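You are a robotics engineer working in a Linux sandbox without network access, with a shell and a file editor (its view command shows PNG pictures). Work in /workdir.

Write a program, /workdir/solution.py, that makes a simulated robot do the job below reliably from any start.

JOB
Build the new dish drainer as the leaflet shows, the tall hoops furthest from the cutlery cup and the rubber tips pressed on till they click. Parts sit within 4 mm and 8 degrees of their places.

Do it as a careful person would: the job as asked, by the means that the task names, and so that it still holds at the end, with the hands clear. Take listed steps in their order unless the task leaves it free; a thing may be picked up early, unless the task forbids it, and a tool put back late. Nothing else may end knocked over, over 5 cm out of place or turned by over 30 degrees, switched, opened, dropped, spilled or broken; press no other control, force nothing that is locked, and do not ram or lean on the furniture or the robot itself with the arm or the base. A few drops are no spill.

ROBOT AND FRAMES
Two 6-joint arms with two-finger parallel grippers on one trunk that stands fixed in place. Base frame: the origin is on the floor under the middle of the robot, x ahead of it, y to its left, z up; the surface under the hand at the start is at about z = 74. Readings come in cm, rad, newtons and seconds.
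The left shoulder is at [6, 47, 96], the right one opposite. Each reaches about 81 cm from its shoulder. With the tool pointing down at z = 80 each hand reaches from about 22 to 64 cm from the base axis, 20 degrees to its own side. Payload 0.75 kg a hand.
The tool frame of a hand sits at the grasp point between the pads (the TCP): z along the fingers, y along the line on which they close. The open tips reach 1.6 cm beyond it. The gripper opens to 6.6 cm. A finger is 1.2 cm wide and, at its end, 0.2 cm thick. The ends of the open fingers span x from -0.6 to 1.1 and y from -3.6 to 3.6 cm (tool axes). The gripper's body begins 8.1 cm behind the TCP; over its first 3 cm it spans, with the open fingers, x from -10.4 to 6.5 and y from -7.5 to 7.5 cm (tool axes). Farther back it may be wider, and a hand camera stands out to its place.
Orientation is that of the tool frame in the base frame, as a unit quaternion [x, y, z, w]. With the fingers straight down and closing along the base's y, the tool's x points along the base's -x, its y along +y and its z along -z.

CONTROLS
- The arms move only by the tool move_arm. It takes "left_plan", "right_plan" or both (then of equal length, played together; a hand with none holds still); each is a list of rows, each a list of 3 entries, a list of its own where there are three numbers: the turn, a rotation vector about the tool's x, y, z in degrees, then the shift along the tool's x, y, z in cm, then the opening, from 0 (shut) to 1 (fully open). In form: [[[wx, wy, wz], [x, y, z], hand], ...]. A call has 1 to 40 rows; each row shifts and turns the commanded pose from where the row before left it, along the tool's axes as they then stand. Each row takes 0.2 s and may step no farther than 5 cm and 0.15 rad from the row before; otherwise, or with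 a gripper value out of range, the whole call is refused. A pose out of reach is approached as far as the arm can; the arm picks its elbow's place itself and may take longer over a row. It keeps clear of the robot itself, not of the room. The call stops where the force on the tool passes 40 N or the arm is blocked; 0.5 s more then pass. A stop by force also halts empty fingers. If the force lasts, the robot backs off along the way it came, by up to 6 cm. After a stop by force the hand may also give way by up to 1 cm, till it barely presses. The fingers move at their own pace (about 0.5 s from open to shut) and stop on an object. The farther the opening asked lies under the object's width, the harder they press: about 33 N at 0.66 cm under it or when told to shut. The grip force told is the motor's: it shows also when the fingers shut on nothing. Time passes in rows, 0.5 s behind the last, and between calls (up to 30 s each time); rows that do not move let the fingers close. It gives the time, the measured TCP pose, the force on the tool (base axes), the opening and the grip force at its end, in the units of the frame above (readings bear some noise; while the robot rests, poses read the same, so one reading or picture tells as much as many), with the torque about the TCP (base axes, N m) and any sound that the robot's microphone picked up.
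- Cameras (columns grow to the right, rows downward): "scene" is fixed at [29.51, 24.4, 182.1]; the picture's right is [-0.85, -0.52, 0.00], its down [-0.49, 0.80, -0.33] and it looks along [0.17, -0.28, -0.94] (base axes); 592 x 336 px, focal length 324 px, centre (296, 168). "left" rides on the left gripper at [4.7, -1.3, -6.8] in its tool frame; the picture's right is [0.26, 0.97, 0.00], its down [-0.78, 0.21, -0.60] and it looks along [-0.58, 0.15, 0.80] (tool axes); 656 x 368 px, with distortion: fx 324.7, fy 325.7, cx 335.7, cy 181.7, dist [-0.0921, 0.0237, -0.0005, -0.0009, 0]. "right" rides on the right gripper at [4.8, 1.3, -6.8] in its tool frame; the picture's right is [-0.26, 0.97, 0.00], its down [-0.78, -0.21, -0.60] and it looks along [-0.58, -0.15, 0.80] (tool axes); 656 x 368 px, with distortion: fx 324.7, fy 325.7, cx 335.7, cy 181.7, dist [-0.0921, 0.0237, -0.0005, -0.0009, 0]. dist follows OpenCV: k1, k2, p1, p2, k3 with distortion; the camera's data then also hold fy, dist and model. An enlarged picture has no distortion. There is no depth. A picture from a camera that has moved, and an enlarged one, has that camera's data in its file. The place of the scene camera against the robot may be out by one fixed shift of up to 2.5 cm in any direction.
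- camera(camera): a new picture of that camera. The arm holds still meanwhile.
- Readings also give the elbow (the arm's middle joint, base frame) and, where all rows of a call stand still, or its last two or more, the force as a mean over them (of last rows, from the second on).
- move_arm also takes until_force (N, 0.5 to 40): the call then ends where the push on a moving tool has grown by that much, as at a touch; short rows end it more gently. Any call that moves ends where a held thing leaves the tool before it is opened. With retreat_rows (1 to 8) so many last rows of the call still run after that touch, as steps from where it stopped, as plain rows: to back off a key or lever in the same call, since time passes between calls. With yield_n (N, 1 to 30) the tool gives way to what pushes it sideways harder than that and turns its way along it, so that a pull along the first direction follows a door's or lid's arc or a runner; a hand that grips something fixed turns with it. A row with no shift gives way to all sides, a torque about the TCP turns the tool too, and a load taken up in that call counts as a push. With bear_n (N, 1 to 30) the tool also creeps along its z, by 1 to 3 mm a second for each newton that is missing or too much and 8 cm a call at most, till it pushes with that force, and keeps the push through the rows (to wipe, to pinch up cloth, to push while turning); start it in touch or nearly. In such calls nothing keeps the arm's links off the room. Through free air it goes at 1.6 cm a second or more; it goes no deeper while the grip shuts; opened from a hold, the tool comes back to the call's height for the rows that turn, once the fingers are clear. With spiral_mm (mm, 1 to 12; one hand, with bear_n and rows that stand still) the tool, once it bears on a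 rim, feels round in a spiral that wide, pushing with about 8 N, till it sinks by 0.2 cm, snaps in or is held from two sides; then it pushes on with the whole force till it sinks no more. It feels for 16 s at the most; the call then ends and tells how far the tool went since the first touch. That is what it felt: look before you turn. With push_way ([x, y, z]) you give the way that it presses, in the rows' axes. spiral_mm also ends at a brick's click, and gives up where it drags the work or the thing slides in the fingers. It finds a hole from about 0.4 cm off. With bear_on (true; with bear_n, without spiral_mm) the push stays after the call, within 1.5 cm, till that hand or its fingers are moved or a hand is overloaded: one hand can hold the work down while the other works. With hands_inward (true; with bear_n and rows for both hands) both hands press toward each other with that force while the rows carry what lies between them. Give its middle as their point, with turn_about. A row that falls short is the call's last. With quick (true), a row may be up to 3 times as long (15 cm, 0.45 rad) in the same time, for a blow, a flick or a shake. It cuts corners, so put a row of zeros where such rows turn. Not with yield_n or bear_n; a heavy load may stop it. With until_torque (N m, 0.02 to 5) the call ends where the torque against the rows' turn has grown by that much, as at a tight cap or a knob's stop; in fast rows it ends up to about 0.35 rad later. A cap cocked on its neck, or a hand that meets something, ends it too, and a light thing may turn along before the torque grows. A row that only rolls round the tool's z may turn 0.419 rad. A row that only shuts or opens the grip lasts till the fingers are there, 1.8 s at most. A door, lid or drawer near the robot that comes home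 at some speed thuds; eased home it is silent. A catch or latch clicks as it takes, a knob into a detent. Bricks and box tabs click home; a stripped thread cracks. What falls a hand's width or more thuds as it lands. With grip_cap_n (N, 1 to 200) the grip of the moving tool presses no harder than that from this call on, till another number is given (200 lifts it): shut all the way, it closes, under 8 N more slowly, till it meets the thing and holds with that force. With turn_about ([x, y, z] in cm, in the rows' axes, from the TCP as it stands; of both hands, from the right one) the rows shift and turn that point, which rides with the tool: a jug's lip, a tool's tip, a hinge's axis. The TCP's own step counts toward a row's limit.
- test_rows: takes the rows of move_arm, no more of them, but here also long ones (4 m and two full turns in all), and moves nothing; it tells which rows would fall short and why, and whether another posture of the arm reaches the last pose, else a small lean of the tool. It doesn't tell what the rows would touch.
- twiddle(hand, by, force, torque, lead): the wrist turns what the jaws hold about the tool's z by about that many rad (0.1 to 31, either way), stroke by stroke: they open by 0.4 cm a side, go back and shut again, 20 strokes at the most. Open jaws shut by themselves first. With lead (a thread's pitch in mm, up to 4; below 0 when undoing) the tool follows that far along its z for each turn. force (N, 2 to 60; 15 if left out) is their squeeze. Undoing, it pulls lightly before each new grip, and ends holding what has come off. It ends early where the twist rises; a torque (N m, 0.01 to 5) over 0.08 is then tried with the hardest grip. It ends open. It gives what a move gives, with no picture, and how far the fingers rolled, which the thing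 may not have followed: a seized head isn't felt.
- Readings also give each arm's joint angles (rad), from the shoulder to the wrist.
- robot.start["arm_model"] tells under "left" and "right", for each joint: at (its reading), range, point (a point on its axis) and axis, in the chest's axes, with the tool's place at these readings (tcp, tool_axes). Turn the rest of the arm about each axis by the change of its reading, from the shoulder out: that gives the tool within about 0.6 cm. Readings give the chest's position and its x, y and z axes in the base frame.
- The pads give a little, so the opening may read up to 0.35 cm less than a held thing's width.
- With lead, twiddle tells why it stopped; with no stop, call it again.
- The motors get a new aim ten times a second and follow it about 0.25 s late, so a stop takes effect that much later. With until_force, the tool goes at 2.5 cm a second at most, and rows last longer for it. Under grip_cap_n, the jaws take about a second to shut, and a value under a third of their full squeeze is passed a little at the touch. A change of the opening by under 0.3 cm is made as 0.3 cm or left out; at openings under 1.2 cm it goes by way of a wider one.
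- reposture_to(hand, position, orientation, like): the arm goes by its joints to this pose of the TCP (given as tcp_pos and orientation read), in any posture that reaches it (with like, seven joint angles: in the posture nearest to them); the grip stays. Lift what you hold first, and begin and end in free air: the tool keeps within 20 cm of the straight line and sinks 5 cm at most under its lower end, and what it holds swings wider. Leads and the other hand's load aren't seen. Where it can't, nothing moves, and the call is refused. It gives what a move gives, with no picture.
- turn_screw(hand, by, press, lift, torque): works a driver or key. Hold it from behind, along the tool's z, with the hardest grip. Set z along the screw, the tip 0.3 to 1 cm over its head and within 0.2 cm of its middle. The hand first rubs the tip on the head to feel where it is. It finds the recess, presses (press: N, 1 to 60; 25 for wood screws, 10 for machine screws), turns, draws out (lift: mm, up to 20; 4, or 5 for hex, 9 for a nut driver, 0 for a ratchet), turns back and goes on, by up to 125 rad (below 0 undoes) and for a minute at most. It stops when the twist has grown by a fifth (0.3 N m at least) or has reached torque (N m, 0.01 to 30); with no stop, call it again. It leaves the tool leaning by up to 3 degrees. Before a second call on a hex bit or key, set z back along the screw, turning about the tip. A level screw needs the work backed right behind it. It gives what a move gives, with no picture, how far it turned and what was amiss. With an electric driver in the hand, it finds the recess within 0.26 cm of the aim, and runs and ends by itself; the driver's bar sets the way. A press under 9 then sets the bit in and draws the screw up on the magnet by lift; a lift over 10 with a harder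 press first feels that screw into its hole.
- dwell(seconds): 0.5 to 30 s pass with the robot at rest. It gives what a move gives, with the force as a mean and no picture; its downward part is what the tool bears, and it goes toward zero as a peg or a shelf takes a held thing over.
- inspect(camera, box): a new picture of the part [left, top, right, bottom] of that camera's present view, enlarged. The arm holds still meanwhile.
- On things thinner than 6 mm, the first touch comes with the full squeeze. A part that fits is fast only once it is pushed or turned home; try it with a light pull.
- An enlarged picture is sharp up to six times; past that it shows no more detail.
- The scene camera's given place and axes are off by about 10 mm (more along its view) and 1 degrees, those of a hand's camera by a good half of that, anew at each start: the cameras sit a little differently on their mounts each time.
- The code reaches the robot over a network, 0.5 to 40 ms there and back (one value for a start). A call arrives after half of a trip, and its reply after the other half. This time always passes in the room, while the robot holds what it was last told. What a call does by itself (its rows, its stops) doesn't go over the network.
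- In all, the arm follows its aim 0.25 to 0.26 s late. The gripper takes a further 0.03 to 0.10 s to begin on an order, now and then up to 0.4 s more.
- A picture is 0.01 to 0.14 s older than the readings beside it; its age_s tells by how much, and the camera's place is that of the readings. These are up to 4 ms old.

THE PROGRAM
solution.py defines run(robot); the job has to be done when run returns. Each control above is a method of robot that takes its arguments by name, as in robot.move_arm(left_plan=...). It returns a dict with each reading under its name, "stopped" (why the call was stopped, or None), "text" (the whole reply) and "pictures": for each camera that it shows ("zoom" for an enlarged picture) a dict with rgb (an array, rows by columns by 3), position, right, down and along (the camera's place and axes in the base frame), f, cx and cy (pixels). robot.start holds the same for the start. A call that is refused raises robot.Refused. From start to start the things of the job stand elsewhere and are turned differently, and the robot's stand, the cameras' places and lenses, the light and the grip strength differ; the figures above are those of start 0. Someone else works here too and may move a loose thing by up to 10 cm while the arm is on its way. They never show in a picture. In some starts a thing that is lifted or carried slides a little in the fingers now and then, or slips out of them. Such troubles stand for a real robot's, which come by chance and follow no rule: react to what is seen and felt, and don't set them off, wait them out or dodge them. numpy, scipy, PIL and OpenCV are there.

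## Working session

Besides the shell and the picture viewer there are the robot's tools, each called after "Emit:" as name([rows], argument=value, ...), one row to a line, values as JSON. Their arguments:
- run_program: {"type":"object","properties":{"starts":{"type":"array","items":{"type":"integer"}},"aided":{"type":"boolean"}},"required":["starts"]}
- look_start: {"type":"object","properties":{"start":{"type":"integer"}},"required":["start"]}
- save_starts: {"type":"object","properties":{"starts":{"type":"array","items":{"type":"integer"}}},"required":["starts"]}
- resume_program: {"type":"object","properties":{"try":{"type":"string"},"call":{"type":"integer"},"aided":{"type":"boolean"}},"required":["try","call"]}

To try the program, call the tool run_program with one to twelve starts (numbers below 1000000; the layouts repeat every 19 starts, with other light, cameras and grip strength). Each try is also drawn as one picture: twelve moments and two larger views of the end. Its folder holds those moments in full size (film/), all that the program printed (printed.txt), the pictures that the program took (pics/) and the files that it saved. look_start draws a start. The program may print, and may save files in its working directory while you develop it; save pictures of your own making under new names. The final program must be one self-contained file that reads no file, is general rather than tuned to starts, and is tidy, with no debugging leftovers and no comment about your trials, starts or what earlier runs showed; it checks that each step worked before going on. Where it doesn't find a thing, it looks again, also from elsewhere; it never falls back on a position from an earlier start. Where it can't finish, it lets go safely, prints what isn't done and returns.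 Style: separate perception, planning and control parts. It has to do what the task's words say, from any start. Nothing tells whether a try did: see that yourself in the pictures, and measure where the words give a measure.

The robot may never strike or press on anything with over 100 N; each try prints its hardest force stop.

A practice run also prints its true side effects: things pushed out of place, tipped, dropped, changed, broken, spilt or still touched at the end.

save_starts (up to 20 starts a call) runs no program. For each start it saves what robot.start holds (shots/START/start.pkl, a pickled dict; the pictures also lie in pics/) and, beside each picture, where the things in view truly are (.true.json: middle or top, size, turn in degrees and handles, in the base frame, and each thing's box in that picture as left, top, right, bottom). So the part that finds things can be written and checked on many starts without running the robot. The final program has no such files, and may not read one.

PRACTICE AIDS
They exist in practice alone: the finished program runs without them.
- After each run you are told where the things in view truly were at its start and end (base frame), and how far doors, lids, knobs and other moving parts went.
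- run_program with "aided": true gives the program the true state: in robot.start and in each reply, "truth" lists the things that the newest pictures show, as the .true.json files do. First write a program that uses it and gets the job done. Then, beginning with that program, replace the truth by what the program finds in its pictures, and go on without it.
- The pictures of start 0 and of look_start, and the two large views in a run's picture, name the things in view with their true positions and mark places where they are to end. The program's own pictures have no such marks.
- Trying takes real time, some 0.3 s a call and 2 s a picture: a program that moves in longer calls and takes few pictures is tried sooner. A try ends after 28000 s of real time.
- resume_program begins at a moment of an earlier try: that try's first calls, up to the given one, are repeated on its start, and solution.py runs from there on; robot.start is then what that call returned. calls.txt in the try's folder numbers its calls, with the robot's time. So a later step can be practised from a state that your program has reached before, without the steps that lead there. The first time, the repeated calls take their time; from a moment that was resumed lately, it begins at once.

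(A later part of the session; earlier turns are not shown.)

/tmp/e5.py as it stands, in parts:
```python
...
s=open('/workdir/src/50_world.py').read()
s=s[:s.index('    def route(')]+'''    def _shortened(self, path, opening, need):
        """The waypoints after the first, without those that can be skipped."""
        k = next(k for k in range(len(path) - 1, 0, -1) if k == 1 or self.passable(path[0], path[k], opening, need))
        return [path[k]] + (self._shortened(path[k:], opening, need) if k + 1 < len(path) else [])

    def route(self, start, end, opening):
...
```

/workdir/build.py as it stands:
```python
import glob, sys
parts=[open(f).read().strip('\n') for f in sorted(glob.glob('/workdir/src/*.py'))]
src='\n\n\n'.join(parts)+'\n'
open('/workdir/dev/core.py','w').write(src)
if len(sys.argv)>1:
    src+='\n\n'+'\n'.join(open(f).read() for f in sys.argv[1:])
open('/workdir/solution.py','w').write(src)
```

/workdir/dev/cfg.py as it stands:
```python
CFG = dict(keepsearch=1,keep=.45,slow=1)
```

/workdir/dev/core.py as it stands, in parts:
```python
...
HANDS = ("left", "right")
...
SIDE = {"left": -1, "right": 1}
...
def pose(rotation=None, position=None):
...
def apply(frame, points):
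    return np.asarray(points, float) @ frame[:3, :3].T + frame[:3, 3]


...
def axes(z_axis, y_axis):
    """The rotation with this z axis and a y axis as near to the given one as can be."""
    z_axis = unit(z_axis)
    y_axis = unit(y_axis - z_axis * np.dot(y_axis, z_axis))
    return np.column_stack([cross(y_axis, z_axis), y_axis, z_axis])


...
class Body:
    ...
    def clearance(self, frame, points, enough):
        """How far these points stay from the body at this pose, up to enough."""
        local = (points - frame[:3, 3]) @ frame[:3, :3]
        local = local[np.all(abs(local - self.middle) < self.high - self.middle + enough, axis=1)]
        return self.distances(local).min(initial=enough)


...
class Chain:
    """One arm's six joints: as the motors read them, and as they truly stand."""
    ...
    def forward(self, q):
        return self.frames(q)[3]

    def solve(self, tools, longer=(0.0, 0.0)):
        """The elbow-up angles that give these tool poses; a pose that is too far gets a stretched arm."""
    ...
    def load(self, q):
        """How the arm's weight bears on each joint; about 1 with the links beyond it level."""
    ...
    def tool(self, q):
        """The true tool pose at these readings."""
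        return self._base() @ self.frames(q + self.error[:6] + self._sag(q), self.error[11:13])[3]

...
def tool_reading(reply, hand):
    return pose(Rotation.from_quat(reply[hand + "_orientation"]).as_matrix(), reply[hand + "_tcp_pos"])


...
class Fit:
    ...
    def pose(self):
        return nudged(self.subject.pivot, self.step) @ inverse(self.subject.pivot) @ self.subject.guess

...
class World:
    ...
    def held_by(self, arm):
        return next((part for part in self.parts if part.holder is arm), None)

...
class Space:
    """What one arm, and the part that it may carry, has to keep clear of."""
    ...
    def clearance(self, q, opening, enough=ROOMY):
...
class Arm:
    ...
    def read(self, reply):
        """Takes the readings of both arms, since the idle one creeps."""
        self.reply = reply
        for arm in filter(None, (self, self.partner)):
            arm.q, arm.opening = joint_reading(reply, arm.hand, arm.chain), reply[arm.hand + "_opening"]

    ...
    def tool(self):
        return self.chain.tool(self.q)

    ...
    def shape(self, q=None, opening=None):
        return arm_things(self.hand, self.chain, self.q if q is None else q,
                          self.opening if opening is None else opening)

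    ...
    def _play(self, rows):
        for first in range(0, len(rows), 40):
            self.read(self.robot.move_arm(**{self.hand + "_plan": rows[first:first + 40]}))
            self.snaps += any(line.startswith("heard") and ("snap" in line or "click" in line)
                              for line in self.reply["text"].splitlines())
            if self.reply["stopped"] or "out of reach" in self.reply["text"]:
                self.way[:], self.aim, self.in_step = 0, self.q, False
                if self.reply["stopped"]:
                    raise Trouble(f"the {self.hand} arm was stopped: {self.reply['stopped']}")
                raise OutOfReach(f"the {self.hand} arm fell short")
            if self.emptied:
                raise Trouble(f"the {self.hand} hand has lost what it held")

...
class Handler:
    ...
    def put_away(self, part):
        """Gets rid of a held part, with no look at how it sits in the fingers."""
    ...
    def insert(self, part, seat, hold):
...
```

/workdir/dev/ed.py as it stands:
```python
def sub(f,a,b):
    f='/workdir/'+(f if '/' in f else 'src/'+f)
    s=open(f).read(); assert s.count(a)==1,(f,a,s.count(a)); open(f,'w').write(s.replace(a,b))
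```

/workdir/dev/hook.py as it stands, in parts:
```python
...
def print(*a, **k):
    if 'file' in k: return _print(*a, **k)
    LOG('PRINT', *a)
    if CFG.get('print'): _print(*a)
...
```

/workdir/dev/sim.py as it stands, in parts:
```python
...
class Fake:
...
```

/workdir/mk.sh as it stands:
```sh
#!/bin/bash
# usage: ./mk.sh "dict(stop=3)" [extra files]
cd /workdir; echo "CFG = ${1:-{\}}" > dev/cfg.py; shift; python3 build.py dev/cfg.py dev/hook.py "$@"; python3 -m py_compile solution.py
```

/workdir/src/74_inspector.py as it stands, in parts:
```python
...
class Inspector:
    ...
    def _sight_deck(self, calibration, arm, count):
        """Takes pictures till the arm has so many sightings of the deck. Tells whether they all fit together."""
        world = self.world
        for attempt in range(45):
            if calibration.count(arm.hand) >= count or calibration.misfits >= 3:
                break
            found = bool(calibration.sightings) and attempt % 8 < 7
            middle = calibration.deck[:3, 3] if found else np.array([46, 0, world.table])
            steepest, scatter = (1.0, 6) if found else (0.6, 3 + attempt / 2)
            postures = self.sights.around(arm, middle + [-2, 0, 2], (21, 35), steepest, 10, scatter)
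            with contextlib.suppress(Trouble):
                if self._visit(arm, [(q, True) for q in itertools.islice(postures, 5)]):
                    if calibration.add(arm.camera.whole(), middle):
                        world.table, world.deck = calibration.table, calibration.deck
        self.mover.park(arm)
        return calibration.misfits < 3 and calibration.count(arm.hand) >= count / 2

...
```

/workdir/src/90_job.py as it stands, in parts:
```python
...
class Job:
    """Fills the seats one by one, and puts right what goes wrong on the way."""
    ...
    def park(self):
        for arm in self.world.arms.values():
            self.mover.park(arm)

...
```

```bash
cd /workdir; cat dev/sim.py | head -50; grep -n "def joint_reading" -A22 src/*.py; cat src/90_job.py
```

```text
"""offline planning check on the true layouts"""
import sys,pickle,json,glob,time; sys.path.insert(0,'/workdir/dev')
from core import *
np.set_printoptions(precision=2,suppress=True,linewidth=200)
class Fake:
    def __init__(s,n): s.start=pickle.load(open(f'/workdir/shots/{n}/start.pkl','rb'))
def layout(n):
    t={}
    for f in glob.glob(f'/workdir/shots/{n}/pics/*.true.json'):
        d=json.load(open(f)); d=d if isinstance(d,list) else d['things']
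        for o in d: t[(o['name'],tuple(o['centre']))]=o
    t=list(t.values()); job=Job(Fake(n)); w=job.world; w.surveyed=True
    P=lambda o,z,dy=0: pose(rot_z(np.radians(o['yaw']+dy)),[*o['centre'][:2],z])
    w.deck=w.leaflet=P([o for o in t if 'deck' in o['name']][0],74)
    hs=[o for o in t if 'handle' in o['name']]
    for h in hs:
        F=P(h,74.4,90)
        for k,kind in enumerate([HANDLE,LOW_HOOP,TALL_HOOP,LOW_HOOP,TALL_HOOP]): w.parts.append(Part(w,kind,F@pose(None,[0,4.3*k,0])))
    F=P([o for o in t if 'cup' in o['name']][0],74.4,90)
    for kind,x,y,a in [(CUP,0,0,0),(DISH,-3.1,-12,0),(DIVIDER,5.5,-12,90)]+[(POST,12.3,2-5.5*k,0) for k in range(3)]+[(TIP,-11.6,2-5.5*k,0) for k in range(3)]:
        w.parts.append(Part(w,kind,F@pose(rot_z(np.radians(a)),[x,y,0])))
    for a in w.arms.values(): a.q=a.chain.reach(pose(axes(-Z,Y),[30,-40*SIDE[a.hand],108]))
    return job
def desc(h):
    g=h.grasp.frame; T=h.frame@g
    return '%s(%.1f,%.1f p%d l%d c%.1f)'%(h.arm.hand[0],*apply(g,[.15,0,.6])[[0,2]],np.degrees(np.arccos(np.clip(-g[2,2],-1,1))),np.degrees(np.arcsin(abs(g[2,1]))),h.cost)
def play(n,verbose=True):
    job=layout(n); w=job.world; out=[]
    for seat in job.seats:
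        t=time.time(); txt=''
        for k in range(6):
            try: part,plan=job.choose(seat)
            except Trouble: txt+=' FAIL'; part=[p for p in w.parts if p.kind is seat.kind and not p.placed][0]; plan=None
            if plan is None or (part.holder and plan.way=='insert'):
                if plan: txt+=' in '+desc(plan.second)
                part.pass_to(None,seat=seat); part.pose=w.seat_pose(seat); seat.part=part; break
            if not part.holder:
                txt+=' [%.1f] pick '%plan.cost+desc(plan.first); h=plan.first; part.pose=h.frame
            elif plan.way=='rest':
                txt+=' rest'; part.pass_to(None); part.pose=plan.second.frame; continue
            else: h=plan.second; txt+=' pass'; part.pose=h.frame
            part.pass_to(None); h.arm.q=h.arm.chain.exact(h.frame@h.grasp.frame,h.arm.chain.reach(h.frame@h.grasp.frame)); part.pass_to(h.arm,h.grasp)
        out.append(txt)
        if verbose or 'FAIL' in txt: print(n,seat.kind.name,txt,'%.1fs'%(time.time()-t),flush=True)
    return out
if __name__=='__main__':
    for n in map(int,sys.argv[1:]): play(n)
src/40_view.py:70:def joint_reading(reply, hand, chain):
src/40_view.py-71-    """The joint angles, sharpened by the finer reading of the tool's pose."""
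src/40_view.py-72-    q = np.delete(reply[hand + "_joint angles"], 2)
src/40_view.py-73-    told, at = tool_reading(reply, hand), chain.forward(q)
src/40_view.py-74-    miss = np.r_[told[:3, 3] - at[:3, 3], rotation_vector(told[:3, :3] @ at[:3, :3].T)]
src/40_view.py-75-    weight = np.array([1 / 0.012] * 3 + [1 / 0.0008] * 3)
src/40_view.py-76-    rows = np.vstack([chain.jacobian(q) * weight[:, None], np.eye(6) / 0.0007])
src/40_view.py-77-    return q + np.linalg.lstsq(rows, np.r_[miss * weight, np.zeros(6)], rcond=None)[0]
src/40_view.py-78-
src/40_view.py-79-
src/40_view.py-80-class HandCamera:
src/40_view.py-81-    """Takes the pictures of one hand's camera and knows how it sits on the tool."""
src/40_view.py-82-
src/40_view.py-83-    def __init__(self, robot, hand, chain):
src/40_view.py-84-        self.robot, self.hand, self.chain = robot, hand, chain
src/40_view.py-85-        picture = robot.start["pictures"][hand]
src/40_view.py-86-        q = joint_reading(robot.start, hand, chain)
src/40_view.py-87-        self.told_mount = inverse(chain.forward(q)) @ camera_pose(picture)
src/40_view.py-88-        self.error = np.zeros(6)
src/40_view.py-89-        self.lens = View(picture, hand, q)
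src/40_view.py-90-
src/40_view.py-91-    @property
src/40_view.py-92-    def mount(self):
# ======================================================================================
# The job
# ======================================================================================
class Job:
    """Fills the seats one by one, and puts right what goes wrong on the way."""

    PATIENCE = 20

    def __init__(self, robot):
        self.world = World(both_arms(robot))
        self.mover = Mover(self.world)
        self.inspector = Inspector(self.world, self.mover)
        self.handler = Handler(self.world, self.mover, self.inspector)
        self.seats = leaflet_steps()
        self.failures = (Trouble, robot.Refused, np.linalg.LinAlgError)

    def missing(self):
        wanted = collections.Counter(seat.kind for seat in self.seats)
        return wanted - collections.Counter(part.kind for part in self.world.parts)

    def free_arms(self):
        return [arm for arm in self.world.arms.values() if not self.world.held_by(arm)]

    def nearest_arm(self, place):
        return min(self.free_arms(), key=lambda arm: np.linalg.norm(arm.chain.shoulder - place))

    def look_over(self, middle, reach, kinds, upright):
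        """Takes the missing parts of these kinds that are within reach of middle into the world."""
        world = self.world
        arms = [self.nearest_arm(np.r_[middle, world.table])] if abs(middle[1]) > 12 else self.free_arms()
        search = self.inspector.seek(arms, np.r_[middle - reach, world.table], np.r_[middle + reach, world.table + 14])
        for kind in kinds if search else []:
            if count := self.missing()[kind]:
                world.parts += [Part(world, kind, frame) for frame in search.find(kind, count, world.things(), upright)]

    def survey(self, hint=None):
        """Finds all missing parts: on their trays, round the hinted place, or anywhere on the table."""
        world, known = self.world, list(self.world.parts)
        for wider in (0, 4, 8):
            for place, kinds in TRAYS:
                if sum(self.missing()[kind] for kind in kinds) > (hint is not None and not wider):
                    self.look_over(apply(world.leaflet, [*place, 0])[:2], np.array([20, 17]) + wider, kinds, True)
            if self.missing() and hint is not None:
                self.look_over(hint[:2], np.array([13, 13]) + wider, self.missing(), False)
        for place in itertools.product((0, -25, 25, -48, 48), (-8, 12)):
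            if self.missing():
                self.look_over(apply(world.leaflet, [*place, 0])[:2], np.array([17, 17]), self.missing(), False)
        if self.missing():
            raise Trouble("not found: " + ", ".join(kind.name for kind in self.missing()))
        world.surveyed = True
        for part in world.parts:
            if part not in known and (part.kind is TIP and hint is not None or part.kind is POST and fallen(part.pose)):
                self.inspector.which_way_round(self.nearest_arm(part.pose[:3, 3]), part)

    def find_anew(self, part):
        """Searches for a lost part. If no hand had it, its neighbours may have been moved as well."""
        world, hint = self.world, apply(part.pose, part.body.middle)
        gone = [other for other in world.parts if other is part or other.carrier is part
                or not (part.holder or part.placed or other.holder or other.placed)]
        world.parts = [other for other in world.parts if other not in gone]
        for seat in self.seats:
            seat.part = None if seat.part in gone else seat.part
        try:
            self.clear_hands()
        finally:
            world.surveyed = False
        self.take_stock(hint)

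    def take_stock(self, hint=None):
        self.clear_hands()
        self.inspector.deck(self.nearest_arm(self.world.deck[:3, 3]))
        self.survey(hint)

    def clear_hands(self):
        for arm in self.world.arms.values():
            if not self.world.held_by(arm) and arm.jaws == 0:
                arm.set_jaws(arm.opening + 1.25)
            self.mover.withdraw(arm)

    def recover(self, part, lost):
        """After a mishap with this part: gets the hands clear and finds out where the part is."""
        part.mishaps += 1
        if part.holder:
            part.holder.feel()
            if part.holder.emptied:
                return self.find_anew(part)
            if lost and not self.inspector.near_hand(part):
                self.handler.put_away(part)
        if lost and not part.holder:
            return self.find_anew(part)
        self.clear_hands()
        if not part.holder:
            self.inspector.at_rest(self.nearest_arm(part.pose[:3, 3]), part)

    def seated(self, seat):
        """Whether the seat's part sits as it should."""
        part = seat.part
        if part.kind is TIP or seat.base and not seat.base.part:
            return True
        error = inverse(self.world.seat_pose(seat)) @ part.pose
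        turn = abs(wrapped(heading(error), np.pi)) if part.kind.turns == 2 else 0
        steepest = 0.05 if part.body.hollow else min(0.39 / part.body.middle[2], 0.115)
        return np.hypot(*error[:2, 3]) < 0.55 and -0.6 < error[2, 3] < 0.34 and turn < 0.1 and lean(error) < steepest

    def choose(self, seat):
        """The part to go on with, and the best plan for it. A part in a hand comes first, then a stray one in reach,
        unless that has long resisted: the others may be in its way."""
        world, best = self.world, NO_PLAN
        loose = [part for part in world.parts if part.kind is seat.kind and not part.placed]
        loose = sorted([part for part in loose if part.holder] or loose, key=lambda part: part.pose[0, 3])
        strays = [part for part in loose if part.mishaps < 5
                  and (fallen(part.pose) or abs(apply(inverse(world.deck), part.pose[:3, 3])[0]) < 18)]
        chosen = min(strays or loose, key=lambda part: part.mishaps)
        for candidates in (strays, [part for part in loose if part not in strays]):
            for part in [] if best.way else candidates:
                plan = Planner(world, part, world.seat_pose(seat)).plan(best.cost - 0.3)
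                if plan.cost < best.cost - 0.3:
                    best, chosen = plan, part
        return chosen, best

    def advance(self, seat, part, plan):
        """Does the next step toward filling a seat."""
        if part.holder and (not plan.way or part.mishaps % 7 == 6):
            self.handler.put_away(part)
            raise Trouble(f"the {part.kind.name} has to be taken up anew")
        if not plan.way:
            raise Trouble(f"no way was found to bring the {part.kind.name} to its place")
        if not part.holder:
            self.handler.pick(part, plan.first)
        elif plan.way == "pass":
            self.handler.hand_over(part, plan.second)
        elif plan.way == "rest":
            self.handler.set_down(part, plan.second)
        else:
            self.handler.insert(part, seat, plan.second)

    def attempt(self, action, part=None):
        """Does something, with this part or with none, and recovers if it goes wrong."""
        for _ in range(4):
            try:
                return action()
            except self.failures as trouble:
                print(f"Looking again, as {trouble}.")
                lost = isinstance(trouble, Lost) and trouble.part in self.world.parts
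                part = trouble.part if lost else part
                action = functools.partial(self.recover, part, lost) if part in self.world.parts else self.take_stock
        raise Trouble("one mishap followed another")

    def empty_seat(self):
        """The first empty seat that suits what a hand holds. A part that sits badly counts as loose."""
        for seat in self.seats:
            if seat.part and not self.seated(seat):
                print(f"The {seat.kind.name} does not sit right.")
                seat.part.pass_to(None)
                seat.part.mishaps += 1
                seat.part = None
        held = [part.kind for part in self.world.parts if part.holder]
        empty = [seat for seat in self.seats if not seat.part and (not seat.base or seat.base.part)]
        return min(empty, key=lambda seat: seat.kind not in held, default=None)

    def overreach(self, seat):
        """How far to draw the deck in, if this seat is far for the right hand. It always stays near its first place."""
        world = self.world
        beyond = np.linalg.norm(world.seat_pose(seat)[:2, 3] - world.arms["right"].chain.shoulder[:2]) - 65.5
        allowed = 3.5 - gap(world.deck, world.leaflet)[0]
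        return min(beyond + 2, allowed) if beyond > 0 and allowed > 1 and len(self.free_arms()) == 2 else 0

    def draw_near(self, distance):
        self.handler.draw_deck(hold_on_deck(self.world, self.world.arms["right"]), distance)

    def build(self):
        steps = collections.Counter()
        while seat := self.empty_seat():
            steps[seat] += 1
            if steps[seat] > self.PATIENCE:
                raise Trouble(f"the {seat.kind.name} would not go in")
            if spare := next((part for part in self.world.parts if part.holder and part.kind is not seat.kind), None):
                self.attempt(functools.partial(self.handler.put_away, spare), spare)
                continue
            if self.missing():
                self.attempt(self.survey)
            part, plan = self.choose(seat)
            too_far = seat.kind is DISH or not (plan.way or fallen(part.pose))
            if too_far and steps[seat] % 4 and (distance := self.overreach(seat)):
                self.attempt(functools.partial(self.draw_near, distance))
            else:
                self.attempt(functools.partial(self.advance, seat, part, plan), part)

    def check(self):
        """Looks at all parts once more, and tells whether they sit as they should."""
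        for part in self.inspector.overview([seat.part for seat in self.seats]):
            self.inspector.at_rest(self.nearest_arm(part.pose[:3, 3]), part)
        return not self.empty_seat()

    def complete(self):
        for _ in range(4):
            self.build()
            if self.attempt(self.check):
                return
        raise Trouble("not all parts stay in their places")

    def park(self):
        for arm in self.world.arms.values():
            self.mover.park(arm)

    def leave(self):
        """Puts down what the hands hold, and takes them out of the way."""
        for arm in self.world.arms.values():
            with contextlib.suppress(*self.failures):
                if part := self.world.held_by(arm):
                    self.handler.put_away(part)
            with contextlib.suppress(*self.failures):
                self.mover.park(arm)

    def run(self):
        try:
            self.park()
            self.inspector.calibrate()
            self.complete()
            print("The drainer is built.")
        except self.failures as trouble:
            undone = collections.Counter(seat.kind.name for seat in self.seats if not seat.part)
            print(f"Gave up: {trouble}. Not put in:", ", ".join(f"{name} ({count})" for name, count in undone.items()))
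        finally:
            self.leave()


def run(robot):
    Job(robot).run()
```

```bash
cd /workdir; python3 - <<'E'
import sys; sys.path.insert(0,'dev')
from ed import sub
sub('src/90_job.py','''    def park(self):
        for arm in self.world.arms.values():
            self.mover.park(arm)

    def leave(self):
        """Puts down what the hands hold, and takes them out of the way."""
        for arm in self.world.arms.values():
            with contextlib.suppress(*self.failures):
                if part := self.world.held_by(arm):
                    self.handler.put_away(part)
            with contextlib.suppress(*self.failures):
                self.mover.park(arm)
''','''    def park(self):
        """Takes the arms aside, in two rounds, as one may be in the other's way."""
        for arm in 2 * list(self.world.arms.values()):
            with contextlib.suppress(*self.failures):
                self.mover.park(arm)

    def leave(self):
        """Puts down what the hands hold, and takes them out of the way."""
        for part in [part for part in self.world.parts if part.holder]:
            with contextlib.suppress(*self.failures):
                self.handler.put_away(part)
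        self.park()
''')
sub('src/90_job.py','''        self.failures = (Trouble, robot.Refused, np.linalg.LinAlgError)
''','''        # A fit to a useless picture may end in a ValueError.
        self.failures = (Trouble, robot.Refused, ValueError)
''')
sub('src/74_inspector.py','''        self.mover.park(arm)
        return calibration.misfits < 3''','''        with contextlib.suppress(Trouble):
            self.mover.park(arm)
        return calibration.misfits < 3''')
E
python3 build.py
cat > dev/park.py <<'E'
"""offline: first parking from saved and made-up start postures, on a kinematic robot"""
from sim import *
import os,copy
class Kin:
    class Refused(Exception): pass
    def __init__(s,n,qs=None):
        s.start=pickle.load(open(f'/workdir/shots/{n}/start.pkl','rb')); s.ch={h:Chain(h,s.start) for h in HANDS}
        s.q={h:np.delete(s.start[h+'_joint angles'],2) for h in HANDS}; s.trace=[]; s.short=0
        s.q.update(qs or {})
    def reply(s,text=''):
        r=dict(stopped=None,text=text)
        for h in HANDS:
            T=s.ch[h].forward(s.q[h]); r[h+'_joint angles']=np.insert(s.q[h],2,0).tolist(); r[h+'_tcp_pos']=T[:3,3].tolist()
            r[h+'_orientation']=Rotation.from_matrix(T[:3,:3]).as_quat().tolist(); r[h+'_opening']=6.59
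        return r
    def reposture_to(s,hand,position,orientation,like): s.q[hand]=np.delete(like,2); return s.reply()
    def move_arm(s,**k):
        (name,rows),=k.items(); h=name.split('_')[0]; T=s.ch[h].forward(s.q[h])
        for w,d,_ in rows:
            T=T@pose(Rotation.from_rotvec(np.radians(w)).as_matrix(),d); q=s.ch[h].solve(T)
            if q[4]>2.2: s.short+=1; return s.reply('out of reach')
            s.q[h]=q; s.trace.append((h,dict(s.q)))
        return s.reply()
def test(n,qs=None):
    r=Kin(n,qs); job=Job(r); w=job.world
    for a in w.arms.values(): a.read(r.reply()); a.aim=a.q
    c0=[Space(w,a).clearance(a.q,6.59) for a in w.arms.values()]; t=time.time()
    job.park()
    ok=all(abs(a.tool[1,3])>33 and a.tool[2,3]>105 and abs(a.tool[1,3])<48 for a in w.arms.values())
    ys=[np.vstack([apply(f,b.corners) for b,f in w.arms[h].shape(q[h])[1:]]) for h,q in r.trace]
    P=np.vstack(ys) if ys else np.zeros((1,3))
    return ok,'clear0 %s short %d rows %d y %.0f..%.0f z>%.0f x<%.0f %.1fs'%(np.round(c0,1),r.short,len(r.trace),P[:,1].min(),P[:,1].max(),P[:,2].min(),P[:,0].max(),time.time()-t)
if sys.argv[1]=='saved':
    for n in sorted(map(int,os.listdir('/workdir/shots'))):
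        ok,txt=test(n)
        if not ok or n in (186,522) or 'short 0' not in txt or '-' in txt.split('short')[0]: print(n,ok,txt,flush=True)
else:
    ch={h:Chain(h,Fake(0).start) for h in HANDS}; rnd=np.random.default_rng(1)
    for k in range(int(sys.argv[1])):
        qs={}; at={}
        for h in HANDS:
            a=rnd.uniform(-1.4,1.15); R=rnd.uniform(36,50) if a>0 else rnd.uniform(34,40); s=SIDE[h]
            p=ch[h].shoulder+[R*np.cos(a),R*np.sin(a)*s,0]; p[2]=rnd.uniform(96,109); at[h]=p.round()
            qs[h]=ch[h].solve(pose(axes(-Z,Y),p))
        if at['left'][1]-at['right'][1]<19: continue
        ok,txt=test(0,qs); print(at['left'],at['right'],ok,txt,flush=True)
E
cd dev; python3 park.py saved; python3 park.py 30
```

```text
186 True clear0 [2.4 2.4] short 0 rows 21 y -53..76 z>100 x<54 0.1s
522 True clear0 [2.4 2.4] short 0 rows 17 y -53..68 z>103 x<53 0.0s
[46. 51. 98.] [ 27. -13. 102.] True clear0 [2.4 2.4] short 0 rows 19 y -53..55 z>100 x<55 0.0s
[ 38.  20. 103.] [ 15. -84. 103.] True clear0 [2.4 2.4] short 0 rows 26 y -90..53 z>103 x<50 0.1s
[ 39.  68. 100.] [ 40. -55. 101.] True clear0 [2.4 2.4] short 0 rows 19 y -59..71 z>100 x<52 0.0s
[ 29.  74. 106.] [ 35. -70. 109.] True clear0 [2.4 2.4] short 0 rows 23 y -73..78 z>105 x<49 0.1s
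[ 29.   7. 103.] [ 33. -69. 109.] True clear0 [2.4 2.4] short 0 rows 23 y -73..53 z>104 x<48 0.1s
[ 41.  50. 104.] [ 43. -23. 108.] True clear0 [2.4 2.4] short 0 rows 15 y -53..54 z>104 x<54 0.1s
[ 16.  83. 102.] [ 18. -83. 107.] True clear0 [2.4 2.4] short 0 rows 32 y -88..88 z>102 x<47 0.1s
[ 45.  43. 107.] [ 43. -51. 106.] True clear0 [2.4 2.4] short 0 rows 14 y -55..53 z>106 x<54 0.0s
[ 26.  80. 105.] [ 38. -25. 106.] True clear0 [2.4 2.4] short 0 rows 21 y -53..84 z>104 x<49 0.1s
[ 27.  74. 107.] [ 40. -12. 102.] True clear0 [2.4 2.4] short 0 rows 23 y -53..78 z>103 x<52 0.1s
[ 32.  69. 104.] [ 49. -27. 100.] True clear0 [2.4 2.4] short 0 rows 20 y -53..73 z>102 x<59 0.1s
[ 31.  75. 106.] [ 25. -14. 102.] True clear0 [2.4 2.4] short 0 rows 23 y -53..79 z>102 x<48 0.1s
[ 33.  15. 104.] [ 15. -84. 108.] True clear0 [2.4 2.4] short 0 rows 26 y -89..53 z>104 x<47 0.1s
[ 43.  16. 105.] [ 34. -74.  99.] True clear0 [2.4 2.4] short 0 rows 23 y -78..53 z>99 x<55 0.1s
[ 34.  23. 107.] [ 26. -77. 100.] True clear0 [2.4 2.4] short 0 rows 21 y -81..53 z>100 x<47 0.1s
[ 42.  33. 101.] [ 13. -82. 101.] True clear0 [2.4 2.4] short 0 rows 23 y -88..53 z>101 x<52 0.1s
[ 22.  81. 101.] [ 47. -27. 102.] True clear0 [2.4 2.4] short 0 rows 23 y -53..86 z>101 x<56 0.1s
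[ 37.  14. 107.] [ 38. -66.  99.] True clear0 [2.4 2.4] short 0 rows 21 y -69..53 z>99 x<51 0.1s
[22. 11. 99.] [ 18. -80. 106.] True clear0 [2.4 2.4] short 0 rows 26 y -85..53 z>100 x<46 0.1s
[ 41.  33. 101.] [ 42. -59. 102.] True clear0 [2.4 2.4] short 0 rows 16 y -63..53 z>102 x<53 0.0s
[ 54.  42. 105.] [ 39. -64. 101.] True clear0 [2.4 2.4] short 0 rows 19 y -67..53 z>101 x<62 0.1s
[ 21.  79. 100.] [ 36. -67. 103.] True clear0 [2.4 2.4] short 0 rows 24 y -70..83 z>99 x<49 0.1s
[ 28.   6. 106.] [ 44. -24. 108.] True clear0 [2.4 2.4] short 0 rows 20 y -53..53 z>106 x<54 0.1s
[46. 32. 97.] [ 41. -52.  98.] True clear0 [2.4 2.4] short 0 rows 16 y -57..53 z>99 x<56 0.0s
[ 44.  51. 100.] [ 43. -24.  98.] True clear0 [2.4 2.4] short 0 rows 17 y -53..56 z>100 x<55 0.1s
[ 26.  11. 100.] [ 33. -21. 106.] True clear0 [2.4 2.4] short 0 rows 19 y -53..53 z>100 x<46 0.1s
[28. 76. 99.] [ 36. -19. 109.] True clear0 [2.4 2.4] short 0 rows 22 y -53..80 z>99 x<49 0.1s
[ 51.  38. 103.] [ 36. -68. 108.] True clear0 [2.4 2.4] short 0 rows 19 y -71..53 z>104 x<59 0.1s
[ 31.  78. 106.] [ 40. -65. 101.] True clear0 [2.4 2.4] short 0 rows 24 y -68..82 z>101 x<52 0.1s
[40. 62. 96.] [ 45. -53. 100.] True clear0 [2.4 2.4] short 0 rows 19 y -57..66 z>97 x<56 0.1s
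```

```bash
cd /workdir; ./mk.sh "dict(keepsearch=1,keep=.45,slow=1)"
```

```text
(no output)
```

Emit:
run_program(starts=[186,522,169,170,171,173,174,175])

```text
start 186: the program ran to its end; ended at 2338 s after 1254 calls; force stops 0; side effects: none; picture: runs/056_start186/film.png
truly, at the start (base frame, cm): drainer deck middle [56.6, 1.2, 75.5], turned -91.0 degrees; tall plate hoop middle [61.2, 42.0, 79.3], turned -88.0 degrees; tall plate hoop middle [46.2, 32.8, 79.3], turned -88.0 degrees; tall plate hoop middle [61.6, 33.4, 79.3], turned -88.0 degrees; tall plate hoop middle [45.8, 41.4, 79.3], turned -88.0 degrees; low saucer hoop middle [61.4, 37.7, 77.6], turned -88.0 degrees; low saucer hoop middle [46.3, 28.5, 77.6], turned -88.0 degrees; low saucer hoop middle [61.7, 29.1, 77.6], turned -88.0 degrees; low saucer hoop middle [46.0, 37.1, 77.6], turned -88.0 degrees; beech drainer handle middle [61.9, 24.8, 77.4], turned -88.0 degrees; beech drainer handle middle [46.5, 24.2, 77.4], turned -88.0 degrees; beech glass post middle [69.0, -25.2, 80.4], turned -96.0 degrees; beech glass post middle [68.5, -30.7, 80.4], turned -96.0 degrees; beech glass post middle [67.9, -36.1, 80.4], turned -96.0 degrees; black cutlery cup middle [56.6, -25.9, 78.4], turned -96.0 degrees; teal cutlery divider middle [60.8, -38.4, 79.3], turned -96.0 degrees
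truly, at the end (base frame, cm): drainer deck middle [54.3, 0.3, 75.5], turned -95.0 degrees; tall plate hoop middle [51.0, 8.2, 80.3], turned -95.0 degrees; tall plate hoop middle [51.3, 10.5, 80.3], turned -96.0 degrees; tall plate hoop middle [50.7, 5.1, 80.3], turned -95.0 degrees; tall plate hoop middle [51.5, 12.9, 80.3], turned -95.0 degrees; low saucer hoop middle [50.0, -2.4, 78.6], turned -95.0 degrees; low saucer hoop middle [50.3, 0.2, 78.6], turned -95.0 degrees; low saucer hoop middle [49.8, -5.0, 78.6], turned -95.0 degrees; low saucer hoop middle [50.5, 2.8, 78.6], turned -95.0 degrees; beech drainer handle middle [52.8, -15.5, 78.4], turned 85.0 degrees; beech drainer handle middle [55.8, 16.1, 78.4], turned -95.0 degrees; beech glass post middle [62.1, -4.4, 81.4], turned -108.0 degrees; beech glass post middle [63.5, 10.5, 81.4], turned -17.0 degrees; beech glass post middle [62.8, 3.0, 81.4], turned -32.0 degrees; black cutlery cup middle [48.8, -10.2, 79.4], turned -95.0 degrees; teal cutlery divider middle [48.8, -10.1, 80.7], turned -95.0 degrees

start 522: the program ran to its end; ended at 3328 s after 1609 calls; force stops 0; side effects: none; picture: runs/056_start522/film.png
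truly, at the start (base frame, cm): drainer deck middle [53.5, -14.5, 75.5], turned -87.0 degrees; tall plate hoop middle [59.5, 28.4, 79.3], turned -91.0 degrees; tall plate hoop middle [43.9, 20.2, 79.3], turned -91.0 degrees; tall plate hoop middle [59.3, 19.8, 79.3], turned -91.0 degrees; tall plate hoop middle [44.1, 28.8, 79.3], turned -91.0 degrees; low saucer hoop middle [59.4, 24.1, 77.6], turned -91.0 degrees; low saucer hoop middle [43.8, 15.9, 77.6], turned -91.0 degrees; low saucer hoop middle [59.2, 15.5, 77.6], turned -91.0 degrees; low saucer hoop middle [44.0, 24.5, 77.6], turned -91.0 degrees; beech drainer handle middle [59.1, 11.2, 77.4], turned -91.0 degrees; beech drainer handle middle [43.7, 11.6, 77.4], turned -91.0 degrees; beech glass post middle [62.1, -38.8, 80.4], turned -90.0 degrees; beech glass post middle [62.1, -44.3, 80.4], turned -90.0 degrees; beech glass post middle [62.1, -49.8, 80.4], turned -90.0 degrees; black cutlery cup middle [49.8, -40.8, 78.4], turned -90.0 degrees; teal cutlery divider middle [55.3, -52.8, 79.3], turned -90.0 degrees
truly, at the end (base frame, cm): drainer deck middle [53.5, -14.5, 75.5], turned -87.0 degrees; tall plate hoop middle [49.2, -9.8, 80.3], turned 93.0 degrees; tall plate hoop middle [48.7, -2.3, 80.3], turned 93.0 degrees; tall plate hoop middle [49.0, -7.5, 80.3], turned 93.0 degrees; tall plate hoop middle [48.9, -4.9, 80.3], turned -86.0 degrees; low saucer hoop middle [49.8, -20.3, 78.6], turned 93.0 degrees; low saucer hoop middle [49.3, -12.7, 78.6], turned 93.0 degrees; low saucer hoop middle [49.6, -17.9, 78.6], turned 93.0 degrees; low saucer hoop middle [49.5, -15.3, 78.6], turned 93.0 degrees; beech drainer handle middle [54.4, -30.5, 78.4], turned 93.0 degrees; beech drainer handle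 middle [52.5, 1.4, 78.4], turned -87.0 degrees; beech glass post middle [61.5, -10.5, 81.4], turned -70.0 degrees; beech glass post middle [60.5, -3.3, 81.5], turned 18.0 degrees; beech glass post middle [61.9, -18.1, 81.4], turned -64.0 degrees; black cutlery cup middle [49.8, -40.8, 78.4], turned -90.0 degrees; teal cutlery divider middle [55.3, -52.8, 79.3], turned -90.0 degrees

start 169: the program ran to its end; ended at 2226 s after 1157 calls; force stops 0; side effects: none; picture: runs/056_start169/film.png
truly, at the start (base frame, cm): drainer deck middle [41.4, -8.7, 75.5], turned -93.0 degrees; tall plate hoop middle [49.3, 34.0, 79.3], turned -96.0 degrees; tall plate hoop middle [33.1, 27.2, 79.3], turned -96.0 degrees; tall plate hoop middle [48.4, 25.5, 79.3], turned -96.0 degrees; tall plate hoop middle [34.0, 35.7, 79.3], turned -96.0 degrees; low saucer hoop middle [48.8, 29.7, 77.6], turned -96.0 degrees; low saucer hoop middle [32.6, 22.9, 77.6], turned -96.0 degrees; low saucer hoop middle [47.9, 21.2, 77.6], turned -96.0 degrees; low saucer hoop middle [33.5, 31.5, 77.6], turned -96.0 degrees; beech drainer handle middle [47.4, 16.9, 77.4], turned -96.0 degrees; beech drainer handle middle [32.1, 18.7, 77.4], turned -96.0 degrees; beech glass post middle [51.5, -32.6, 80.4], turned -86.0 degrees; beech glass post middle [51.9, -38.1, 80.4], turned -86.0 degrees; beech glass post middle [52.2, -43.6, 80.4], turned -86.0 degrees; black cutlery cup middle [39.4, -35.4, 78.4], turned -86.0 degrees; teal cutlery divider middle [45.6, -47.0, 79.3], turned -86.0 degrees
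truly, at the end (base frame, cm): drainer deck middle [41.4, -8.7, 75.5], turned -93.0 degrees; tall plate hoop middle [37.7, -3.8, 80.3], turned 87.0 degrees; tall plate hoop middle [38.0, 4.0, 80.3], turned 87.0 degrees; tall plate hoop middle [37.8, -1.0, 80.3], turned 87.0 degrees; tall plate hoop middle [38.0, 1.4, 80.3], turned 87.0 degrees; low saucer hoop middle [37.2, -14.2, 78.6], turned 87.0 degrees; low saucer hoop middle [37.6, -6.3, 78.6], turned -93.0 degrees; low saucer hoop middle [37.3, -11.6, 78.6], turned -93.0 degrees; low saucer hoop middle [37.4, -9.1, 78.6], turned 87.0 degrees; beech drainer handle middle [40.8, -24.7, 78.4], turned -93.0 degrees; beech drainer handle middle [42.2, 7.3, 78.4], turned 87.0 degrees; beech glass post middle [49.8, -5.6, 81.4], turned -92.0 degrees; beech glass post middle [50.1, 1.9, 81.4], turned 45.0 degrees; beech glass post middle [49.4, -13.1, 81.4], turned 105.0 degrees; black cutlery cup middle [36.5, -19.4, 79.4], turned -93.0 degrees; teal cutlery divider middle [36.5, -19.4, 80.7], turned 87.0 degrees

start 170: the program ran to its end; ended at 2065 s after 1090 calls; force stops 0; side effects: none; picture: runs/056_start170/film.png
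truly, at the start (base frame, cm): drainer deck middle [42.6, 0.7, 75.5], turned -84.0 degrees; tall plate hoop middle [49.0, 41.8, 79.3], turned -91.0 degrees; tall plate hoop middle [33.5, 33.6, 79.3], turned -91.0 degrees; tall plate hoop middle [48.8, 33.2, 79.3], turned -91.0 degrees; tall plate hoop middle [33.6, 42.2, 79.3], turned -91.0 degrees; low saucer hoop middle [48.9, 37.5, 77.6], turned -91.0 degrees; low saucer hoop middle [33.4, 29.3, 77.6], turned -91.0 degrees; low saucer hoop middle [48.8, 28.9, 77.6], turned -91.0 degrees; low saucer hoop middle [33.5, 37.9, 77.6], turned -91.0 degrees; beech drainer handle middle [48.7, 24.6, 77.4], turned -91.0 degrees; beech drainer handle middle [33.3, 25.0, 77.4], turned -91.0 degrees; beech glass post middle [52.1, -23.8, 80.4], turned -90.0 degrees; beech glass post middle [52.1, -29.3, 80.4], turned -90.0 degrees; beech glass post middle [52.1, -34.8, 80.4], turned -90.0 degrees; black cutlery cup middle [39.8, -25.8, 78.4], turned -90.0 degrees; teal cutlery divider middle [45.3, -37.8, 79.3], turned -90.0 degrees
truly, at the end (base frame, cm): drainer deck middle [42.6, 0.8, 75.5], turned -84.0 degrees; tall plate hoop middle [38.0, 5.0, 80.3], turned 96.0 degrees; tall plate hoop middle [37.2, 12.8, 80.3], turned -84.0 degrees; tall plate hoop middle [37.9, 7.3, 80.3], turned 96.0 degrees; tall plate hoop middle [37.5, 10.4, 80.3], turned -84.0 degrees; low saucer hoop middle [39.2, -5.3, 78.6], turned 96.0 degrees; low saucer hoop middle [38.3, 2.4, 78.6], turned 96.0 degrees; low saucer hoop middle [39.0, -2.8, 78.6], turned -84.0 degrees; low saucer hoop middle [38.6, -0.3, 78.6], turned 96.0 degrees; beech drainer handle middle [44.4, -15.2, 78.4], turned 96.0 degrees; beech drainer handle middle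 [40.9, 16.5, 78.4], turned -84.0 degrees; beech glass post middle [51.1, -2.3, 81.4], turned -172.0 degrees; beech glass post middle [49.5, 12.6, 81.4], turned -155.0 degrees; beech glass post middle [50.4, 5.2, 81.4], turned -176.0 degrees; black cutlery cup middle [39.3, -10.7, 79.4], turned -84.0 degrees; teal cutlery divider middle [39.4, -10.7, 80.7], turned -84.0 degrees

start 171: the program ran to its end; ended at 2344 s after 1181 calls; force stops 0; side effects: none; picture: runs/056_start171/film.png
truly, at the start (base frame, cm): drainer deck middle [48.1, -9.8, 75.5], turned -87.0 degrees; tall plate hoop middle [53.4, 32.8, 79.3], turned -93.0 degrees; tall plate hoop middle [37.7, 24.9, 79.3], turned -93.0 degrees; tall plate hoop middle [53.1, 24.2, 79.3], turned -93.0 degrees; tall plate hoop middle [38.1, 33.5, 79.3], turned -93.0 degrees; low saucer hoop middle [53.3, 28.5, 77.6], turned -93.0 degrees; low saucer hoop middle [37.5, 20.6, 77.6], turned -93.0 degrees; low saucer hoop middle [52.9, 19.9, 77.6], turned -93.0 degrees; low saucer hoop middle [37.9, 29.2, 77.6], turned -93.0 degrees; beech drainer handle middle [52.7, 15.6, 77.4], turned -93.0 degrees; beech drainer handle middle [37.3, 16.3, 77.4], turned -93.0 degrees; beech glass post middle [57.1, -33.8, 80.4], turned -90.0 degrees; beech glass post middle [57.1, -39.3, 80.4], turned -90.0 degrees; beech glass post middle [57.1, -44.8, 80.4], turned -90.0 degrees; black cutlery cup middle [44.8, -35.8, 78.4], turned -90.0 degrees; teal cutlery divider middle [50.3, -47.8, 79.3], turned -90.0 degrees
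truly, at the end (base frame, cm): drainer deck middle [48.1, -9.8, 75.5], turned -87.0 degrees; tall plate hoop middle [43.8, -5.1, 80.3], turned -87.0 degrees; tall plate hoop middle [43.4, 2.2, 80.3], turned 93.0 degrees; tall plate hoop middle [43.7, -2.8, 80.3], turned -87.0 degrees; tall plate hoop middle [43.6, -0.4, 80.3], turned 93.0 degrees; low saucer hoop middle [44.5, -15.8, 78.6], turned 94.0 degrees; low saucer hoop middle [44.0, -8.0, 78.6], turned 94.0 degrees; low saucer hoop middle [44.4, -13.2, 78.6], turned 93.0 degrees; low saucer hoop middle [44.2, -10.6, 78.6], turned 93.0 degrees; beech drainer handle middle [49.1, -25.8, 78.4], turned 93.0 degrees; beech drainer handle middle [47.2, 6.2, 78.4], turned 93.0 degrees; beech glass post middle [56.1, -5.8, 81.4], turned -55.0 degrees; beech glass post middle [56.5, -13.3, 81.4], turned -72.0 degrees; beech glass post middle [55.7, 1.7, 81.4], turned 78.0 degrees; black cutlery cup middle [44.4, -21.0, 79.4], turned -87.0 degrees; teal cutlery divider middle [44.4, -20.9, 80.7], turned 93.0 degrees

start 173: the program ran to its end; ended at 2036 s after 1119 calls; force stops 0; side effects: none; picture: runs/056_start173/film.png
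truly, at the start (base frame, cm): drainer deck middle [43.0, 6.1, 75.5], turned -86.0 degrees; tall plate hoop middle [48.7, 47.1, 79.3], turned -94.0 degrees; tall plate hoop middle [32.7, 39.6, 79.3], turned -94.0 degrees; tall plate hoop middle [48.1, 38.5, 79.3], turned -94.0 degrees; tall plate hoop middle [33.3, 48.2, 79.3], turned -94.0 degrees; low saucer hoop middle [48.4, 42.8, 77.6], turned -94.0 degrees; low saucer hoop middle [32.4, 35.3, 77.6], turned -94.0 degrees; low saucer hoop middle [47.7, 34.2, 77.6], turned -94.0 degrees; low saucer hoop middle [33.0, 43.9, 77.6], turned -94.0 degrees; beech drainer handle middle [47.4, 29.9, 77.4], turned -94.0 degrees; beech drainer handle middle [32.1, 31.0, 77.4], turned -94.0 degrees; beech glass post middle [50.2, -18.8, 80.4], turned -91.0 degrees; beech glass post middle [50.2, -24.3, 80.4], turned -91.0 degrees; beech glass post middle [50.1, -29.8, 80.4], turned -91.0 degrees; black cutlery cup middle [37.9, -20.7, 78.4], turned -91.0 degrees; teal cutlery divider middle [43.3, -32.7, 79.3], turned -91.0 degrees
truly, at the end (base frame, cm): drainer deck middle [42.9, 6.1, 75.5], turned -87.0 degrees; tall plate hoop middle [38.7, 10.3, 80.3], turned 93.0 degrees; tall plate hoop middle [38.2, 18.4, 80.3], turned -87.0 degrees; tall plate hoop middle [38.5, 12.9, 80.3], turned 93.0 degrees; tall plate hoop middle [38.3, 15.5, 80.3], turned -87.0 degrees; low saucer hoop middle [39.2, 0.2, 78.6], turned -87.0 degrees; low saucer hoop middle [38.7, 8.0, 78.6], turned 93.0 degrees; low saucer hoop middle [39.1, 2.8, 78.6], turned -87.0 degrees; low saucer hoop middle [38.9, 5.4, 78.6], turned 93.0 degrees; beech drainer handle middle [43.9, -9.9, 78.4], turned 93.0 degrees; beech drainer handle middle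 [42.0, 22.0, 78.4], turned 93.0 degrees; beech glass post middle [51.3, 2.6, 81.4], turned 29.0 degrees; beech glass post middle [50.4, 17.6, 81.4], turned -45.0 degrees; beech glass post middle [50.9, 10.1, 81.4], turned -176.0 degrees; black cutlery cup middle [39.1, -5.1, 79.4], turned -87.0 degrees; teal cutlery divider middle [39.1, -5.2, 80.7], turned -87.0 degrees

start 174: the program ran to its end; ended at 2092 s after 1112 calls; force stops 0; side effects: none; picture: runs/056_start174/film.png
truly, at the start (base frame, cm): drainer deck middle [43.8, -4.6, 75.5], turned -95.0 degrees; tall plate hoop middle [46.8, 39.5, 79.3], turned -90.0 degrees; tall plate hoop middle [31.4, 30.9, 79.3], turned -90.0 degrees; tall plate hoop middle [46.8, 30.9, 79.3], turned -90.0 degrees; tall plate hoop middle [31.4, 39.5, 79.3], turned -90.0 degrees; low saucer hoop middle [46.8, 35.2, 77.6], turned -90.0 degrees; low saucer hoop middle [31.4, 26.6, 77.6], turned -90.0 degrees; low saucer hoop middle [46.8, 26.6, 77.6], turned -90.0 degrees; low saucer hoop middle [31.4, 35.2, 77.6], turned -90.0 degrees; beech drainer handle middle [46.8, 22.3, 77.4], turned -90.0 degrees; beech drainer handle middle [31.4, 22.3, 77.4], turned -90.0 degrees; beech glass post middle [52.1, -28.8, 80.4], turned -90.0 degrees; beech glass post middle [52.1, -34.3, 80.4], turned -90.0 degrees; beech glass post middle [52.1, -39.8, 80.4], turned -90.0 degrees; black cutlery cup middle [39.8, -30.8, 78.4], turned -90.0 degrees; teal cutlery divider middle [45.3, -42.8, 79.3], turned -90.0 degrees
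truly, at the end (base frame, cm): drainer deck middle [43.8, -4.6, 75.5], turned -95.0 degrees; tall plate hoop middle [40.2, 0.2, 80.3], turned -95.0 degrees; tall plate hoop middle [40.9, 8.2, 80.3], turned -95.0 degrees; tall plate hoop middle [40.4, 3.0, 80.3], turned -95.0 degrees; tall plate hoop middle [40.7, 5.6, 80.3], turned 85.0 degrees; low saucer hoop middle [39.4, -9.9, 78.6], turned 85.0 degrees; low saucer hoop middle [40.0, -2.1, 78.6], turned 85.0 degrees; low saucer hoop middle [39.6, -7.3, 78.6], turned -95.0 degrees; low saucer hoop middle [39.8, -4.7, 78.6], turned 86.0 degrees; beech drainer handle middle [42.6, -20.5, 78.4], turned -95.0 degrees; beech drainer handle middle [45.1, 11.4, 78.4], turned -95.0 degrees; beech glass post middle [52.9, 5.8, 81.4], turned 55.0 degrees; beech glass post middle [51.7, -9.2, 81.4], turned -79.0 degrees; beech glass post middle [52.3, -1.7, 81.4], turned 174.0 degrees; black cutlery cup middle [38.5, -15.2, 79.4], turned -95.0 degrees; teal cutlery divider middle [38.5, -15.3, 80.7], turned -95.0 degrees

start 175: the program ran to its end; ended at 2085 s after 1102 calls; force stops 0; side effects: none; picture: runs/056_start175/film.png
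truly, at the start (base frame, cm): drainer deck middle [47.7, 0.1, 75.5], turned -93.0 degrees; tall plate hoop middle [51.8, 44.7, 79.3], turned -92.0 degrees; tall plate hoop middle [36.2, 36.6, 79.3], turned -92.0 degrees; tall plate hoop middle [51.6, 36.2, 79.3], turned -92.0 degrees; tall plate hoop middle [36.4, 45.2, 79.3], turned -92.0 degrees; low saucer hoop middle [51.7, 40.4, 77.6], turned -92.0 degrees; low saucer hoop middle [36.0, 32.3, 77.6], turned -92.0 degrees; low saucer hoop middle [51.4, 31.9, 77.6], turned -92.0 degrees; low saucer hoop middle [36.3, 40.9, 77.6], turned -92.0 degrees; beech drainer handle middle [51.3, 27.6, 77.4], turned -92.0 degrees; beech drainer handle middle [35.9, 28.0, 77.4], turned -92.0 degrees; beech glass post middle [57.1, -23.8, 80.4], turned -90.0 degrees; beech glass post middle [57.1, -29.3, 80.4], turned -90.0 degrees; beech glass post middle [57.1, -34.8, 80.4], turned -90.0 degrees; black cutlery cup middle [44.8, -25.8, 78.4], turned -90.0 degrees; teal cutlery divider middle [50.3, -37.8, 79.3], turned -90.0 degrees
truly, at the end (base frame, cm): drainer deck middle [47.8, 0.1, 75.5], turned -93.0 degrees; tall plate hoop middle [44.0, 5.0, 80.3], turned 88.0 degrees; tall plate hoop middle [44.3, 12.8, 80.3], turned -93.0 degrees; tall plate hoop middle [44.0, 7.3, 80.3], turned -93.0 degrees; tall plate hoop middle [44.2, 9.9, 80.3], turned 87.0 degrees; low saucer hoop middle [43.5, -5.4, 78.6], turned 88.0 degrees; low saucer hoop middle [43.8, 2.4, 78.6], turned 87.0 degrees; low saucer hoop middle [43.7, -2.8, 78.6], turned 87.0 degrees; low saucer hoop middle [43.8, -0.2, 78.6], turned 87.0 degrees; beech drainer handle middle [47.1, -15.9, 78.4], turned 88.0 degrees; beech drainer handle middle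 [48.5, 15.9, 78.4], turned 87.0 degrees; beech glass post middle [55.8, -4.3, 81.4], turned -73.0 degrees; beech glass post middle [56.1, 3.2, 81.4], turned -30.0 degrees; beech glass post middle [56.5, 10.7, 81.4], turned -107.0 degrees; black cutlery cup middle [42.8, -10.7, 79.4], turned 87.0 degrees; teal cutlery divider middle [42.8, -10.6, 80.7], turned 87.0 degrees
```

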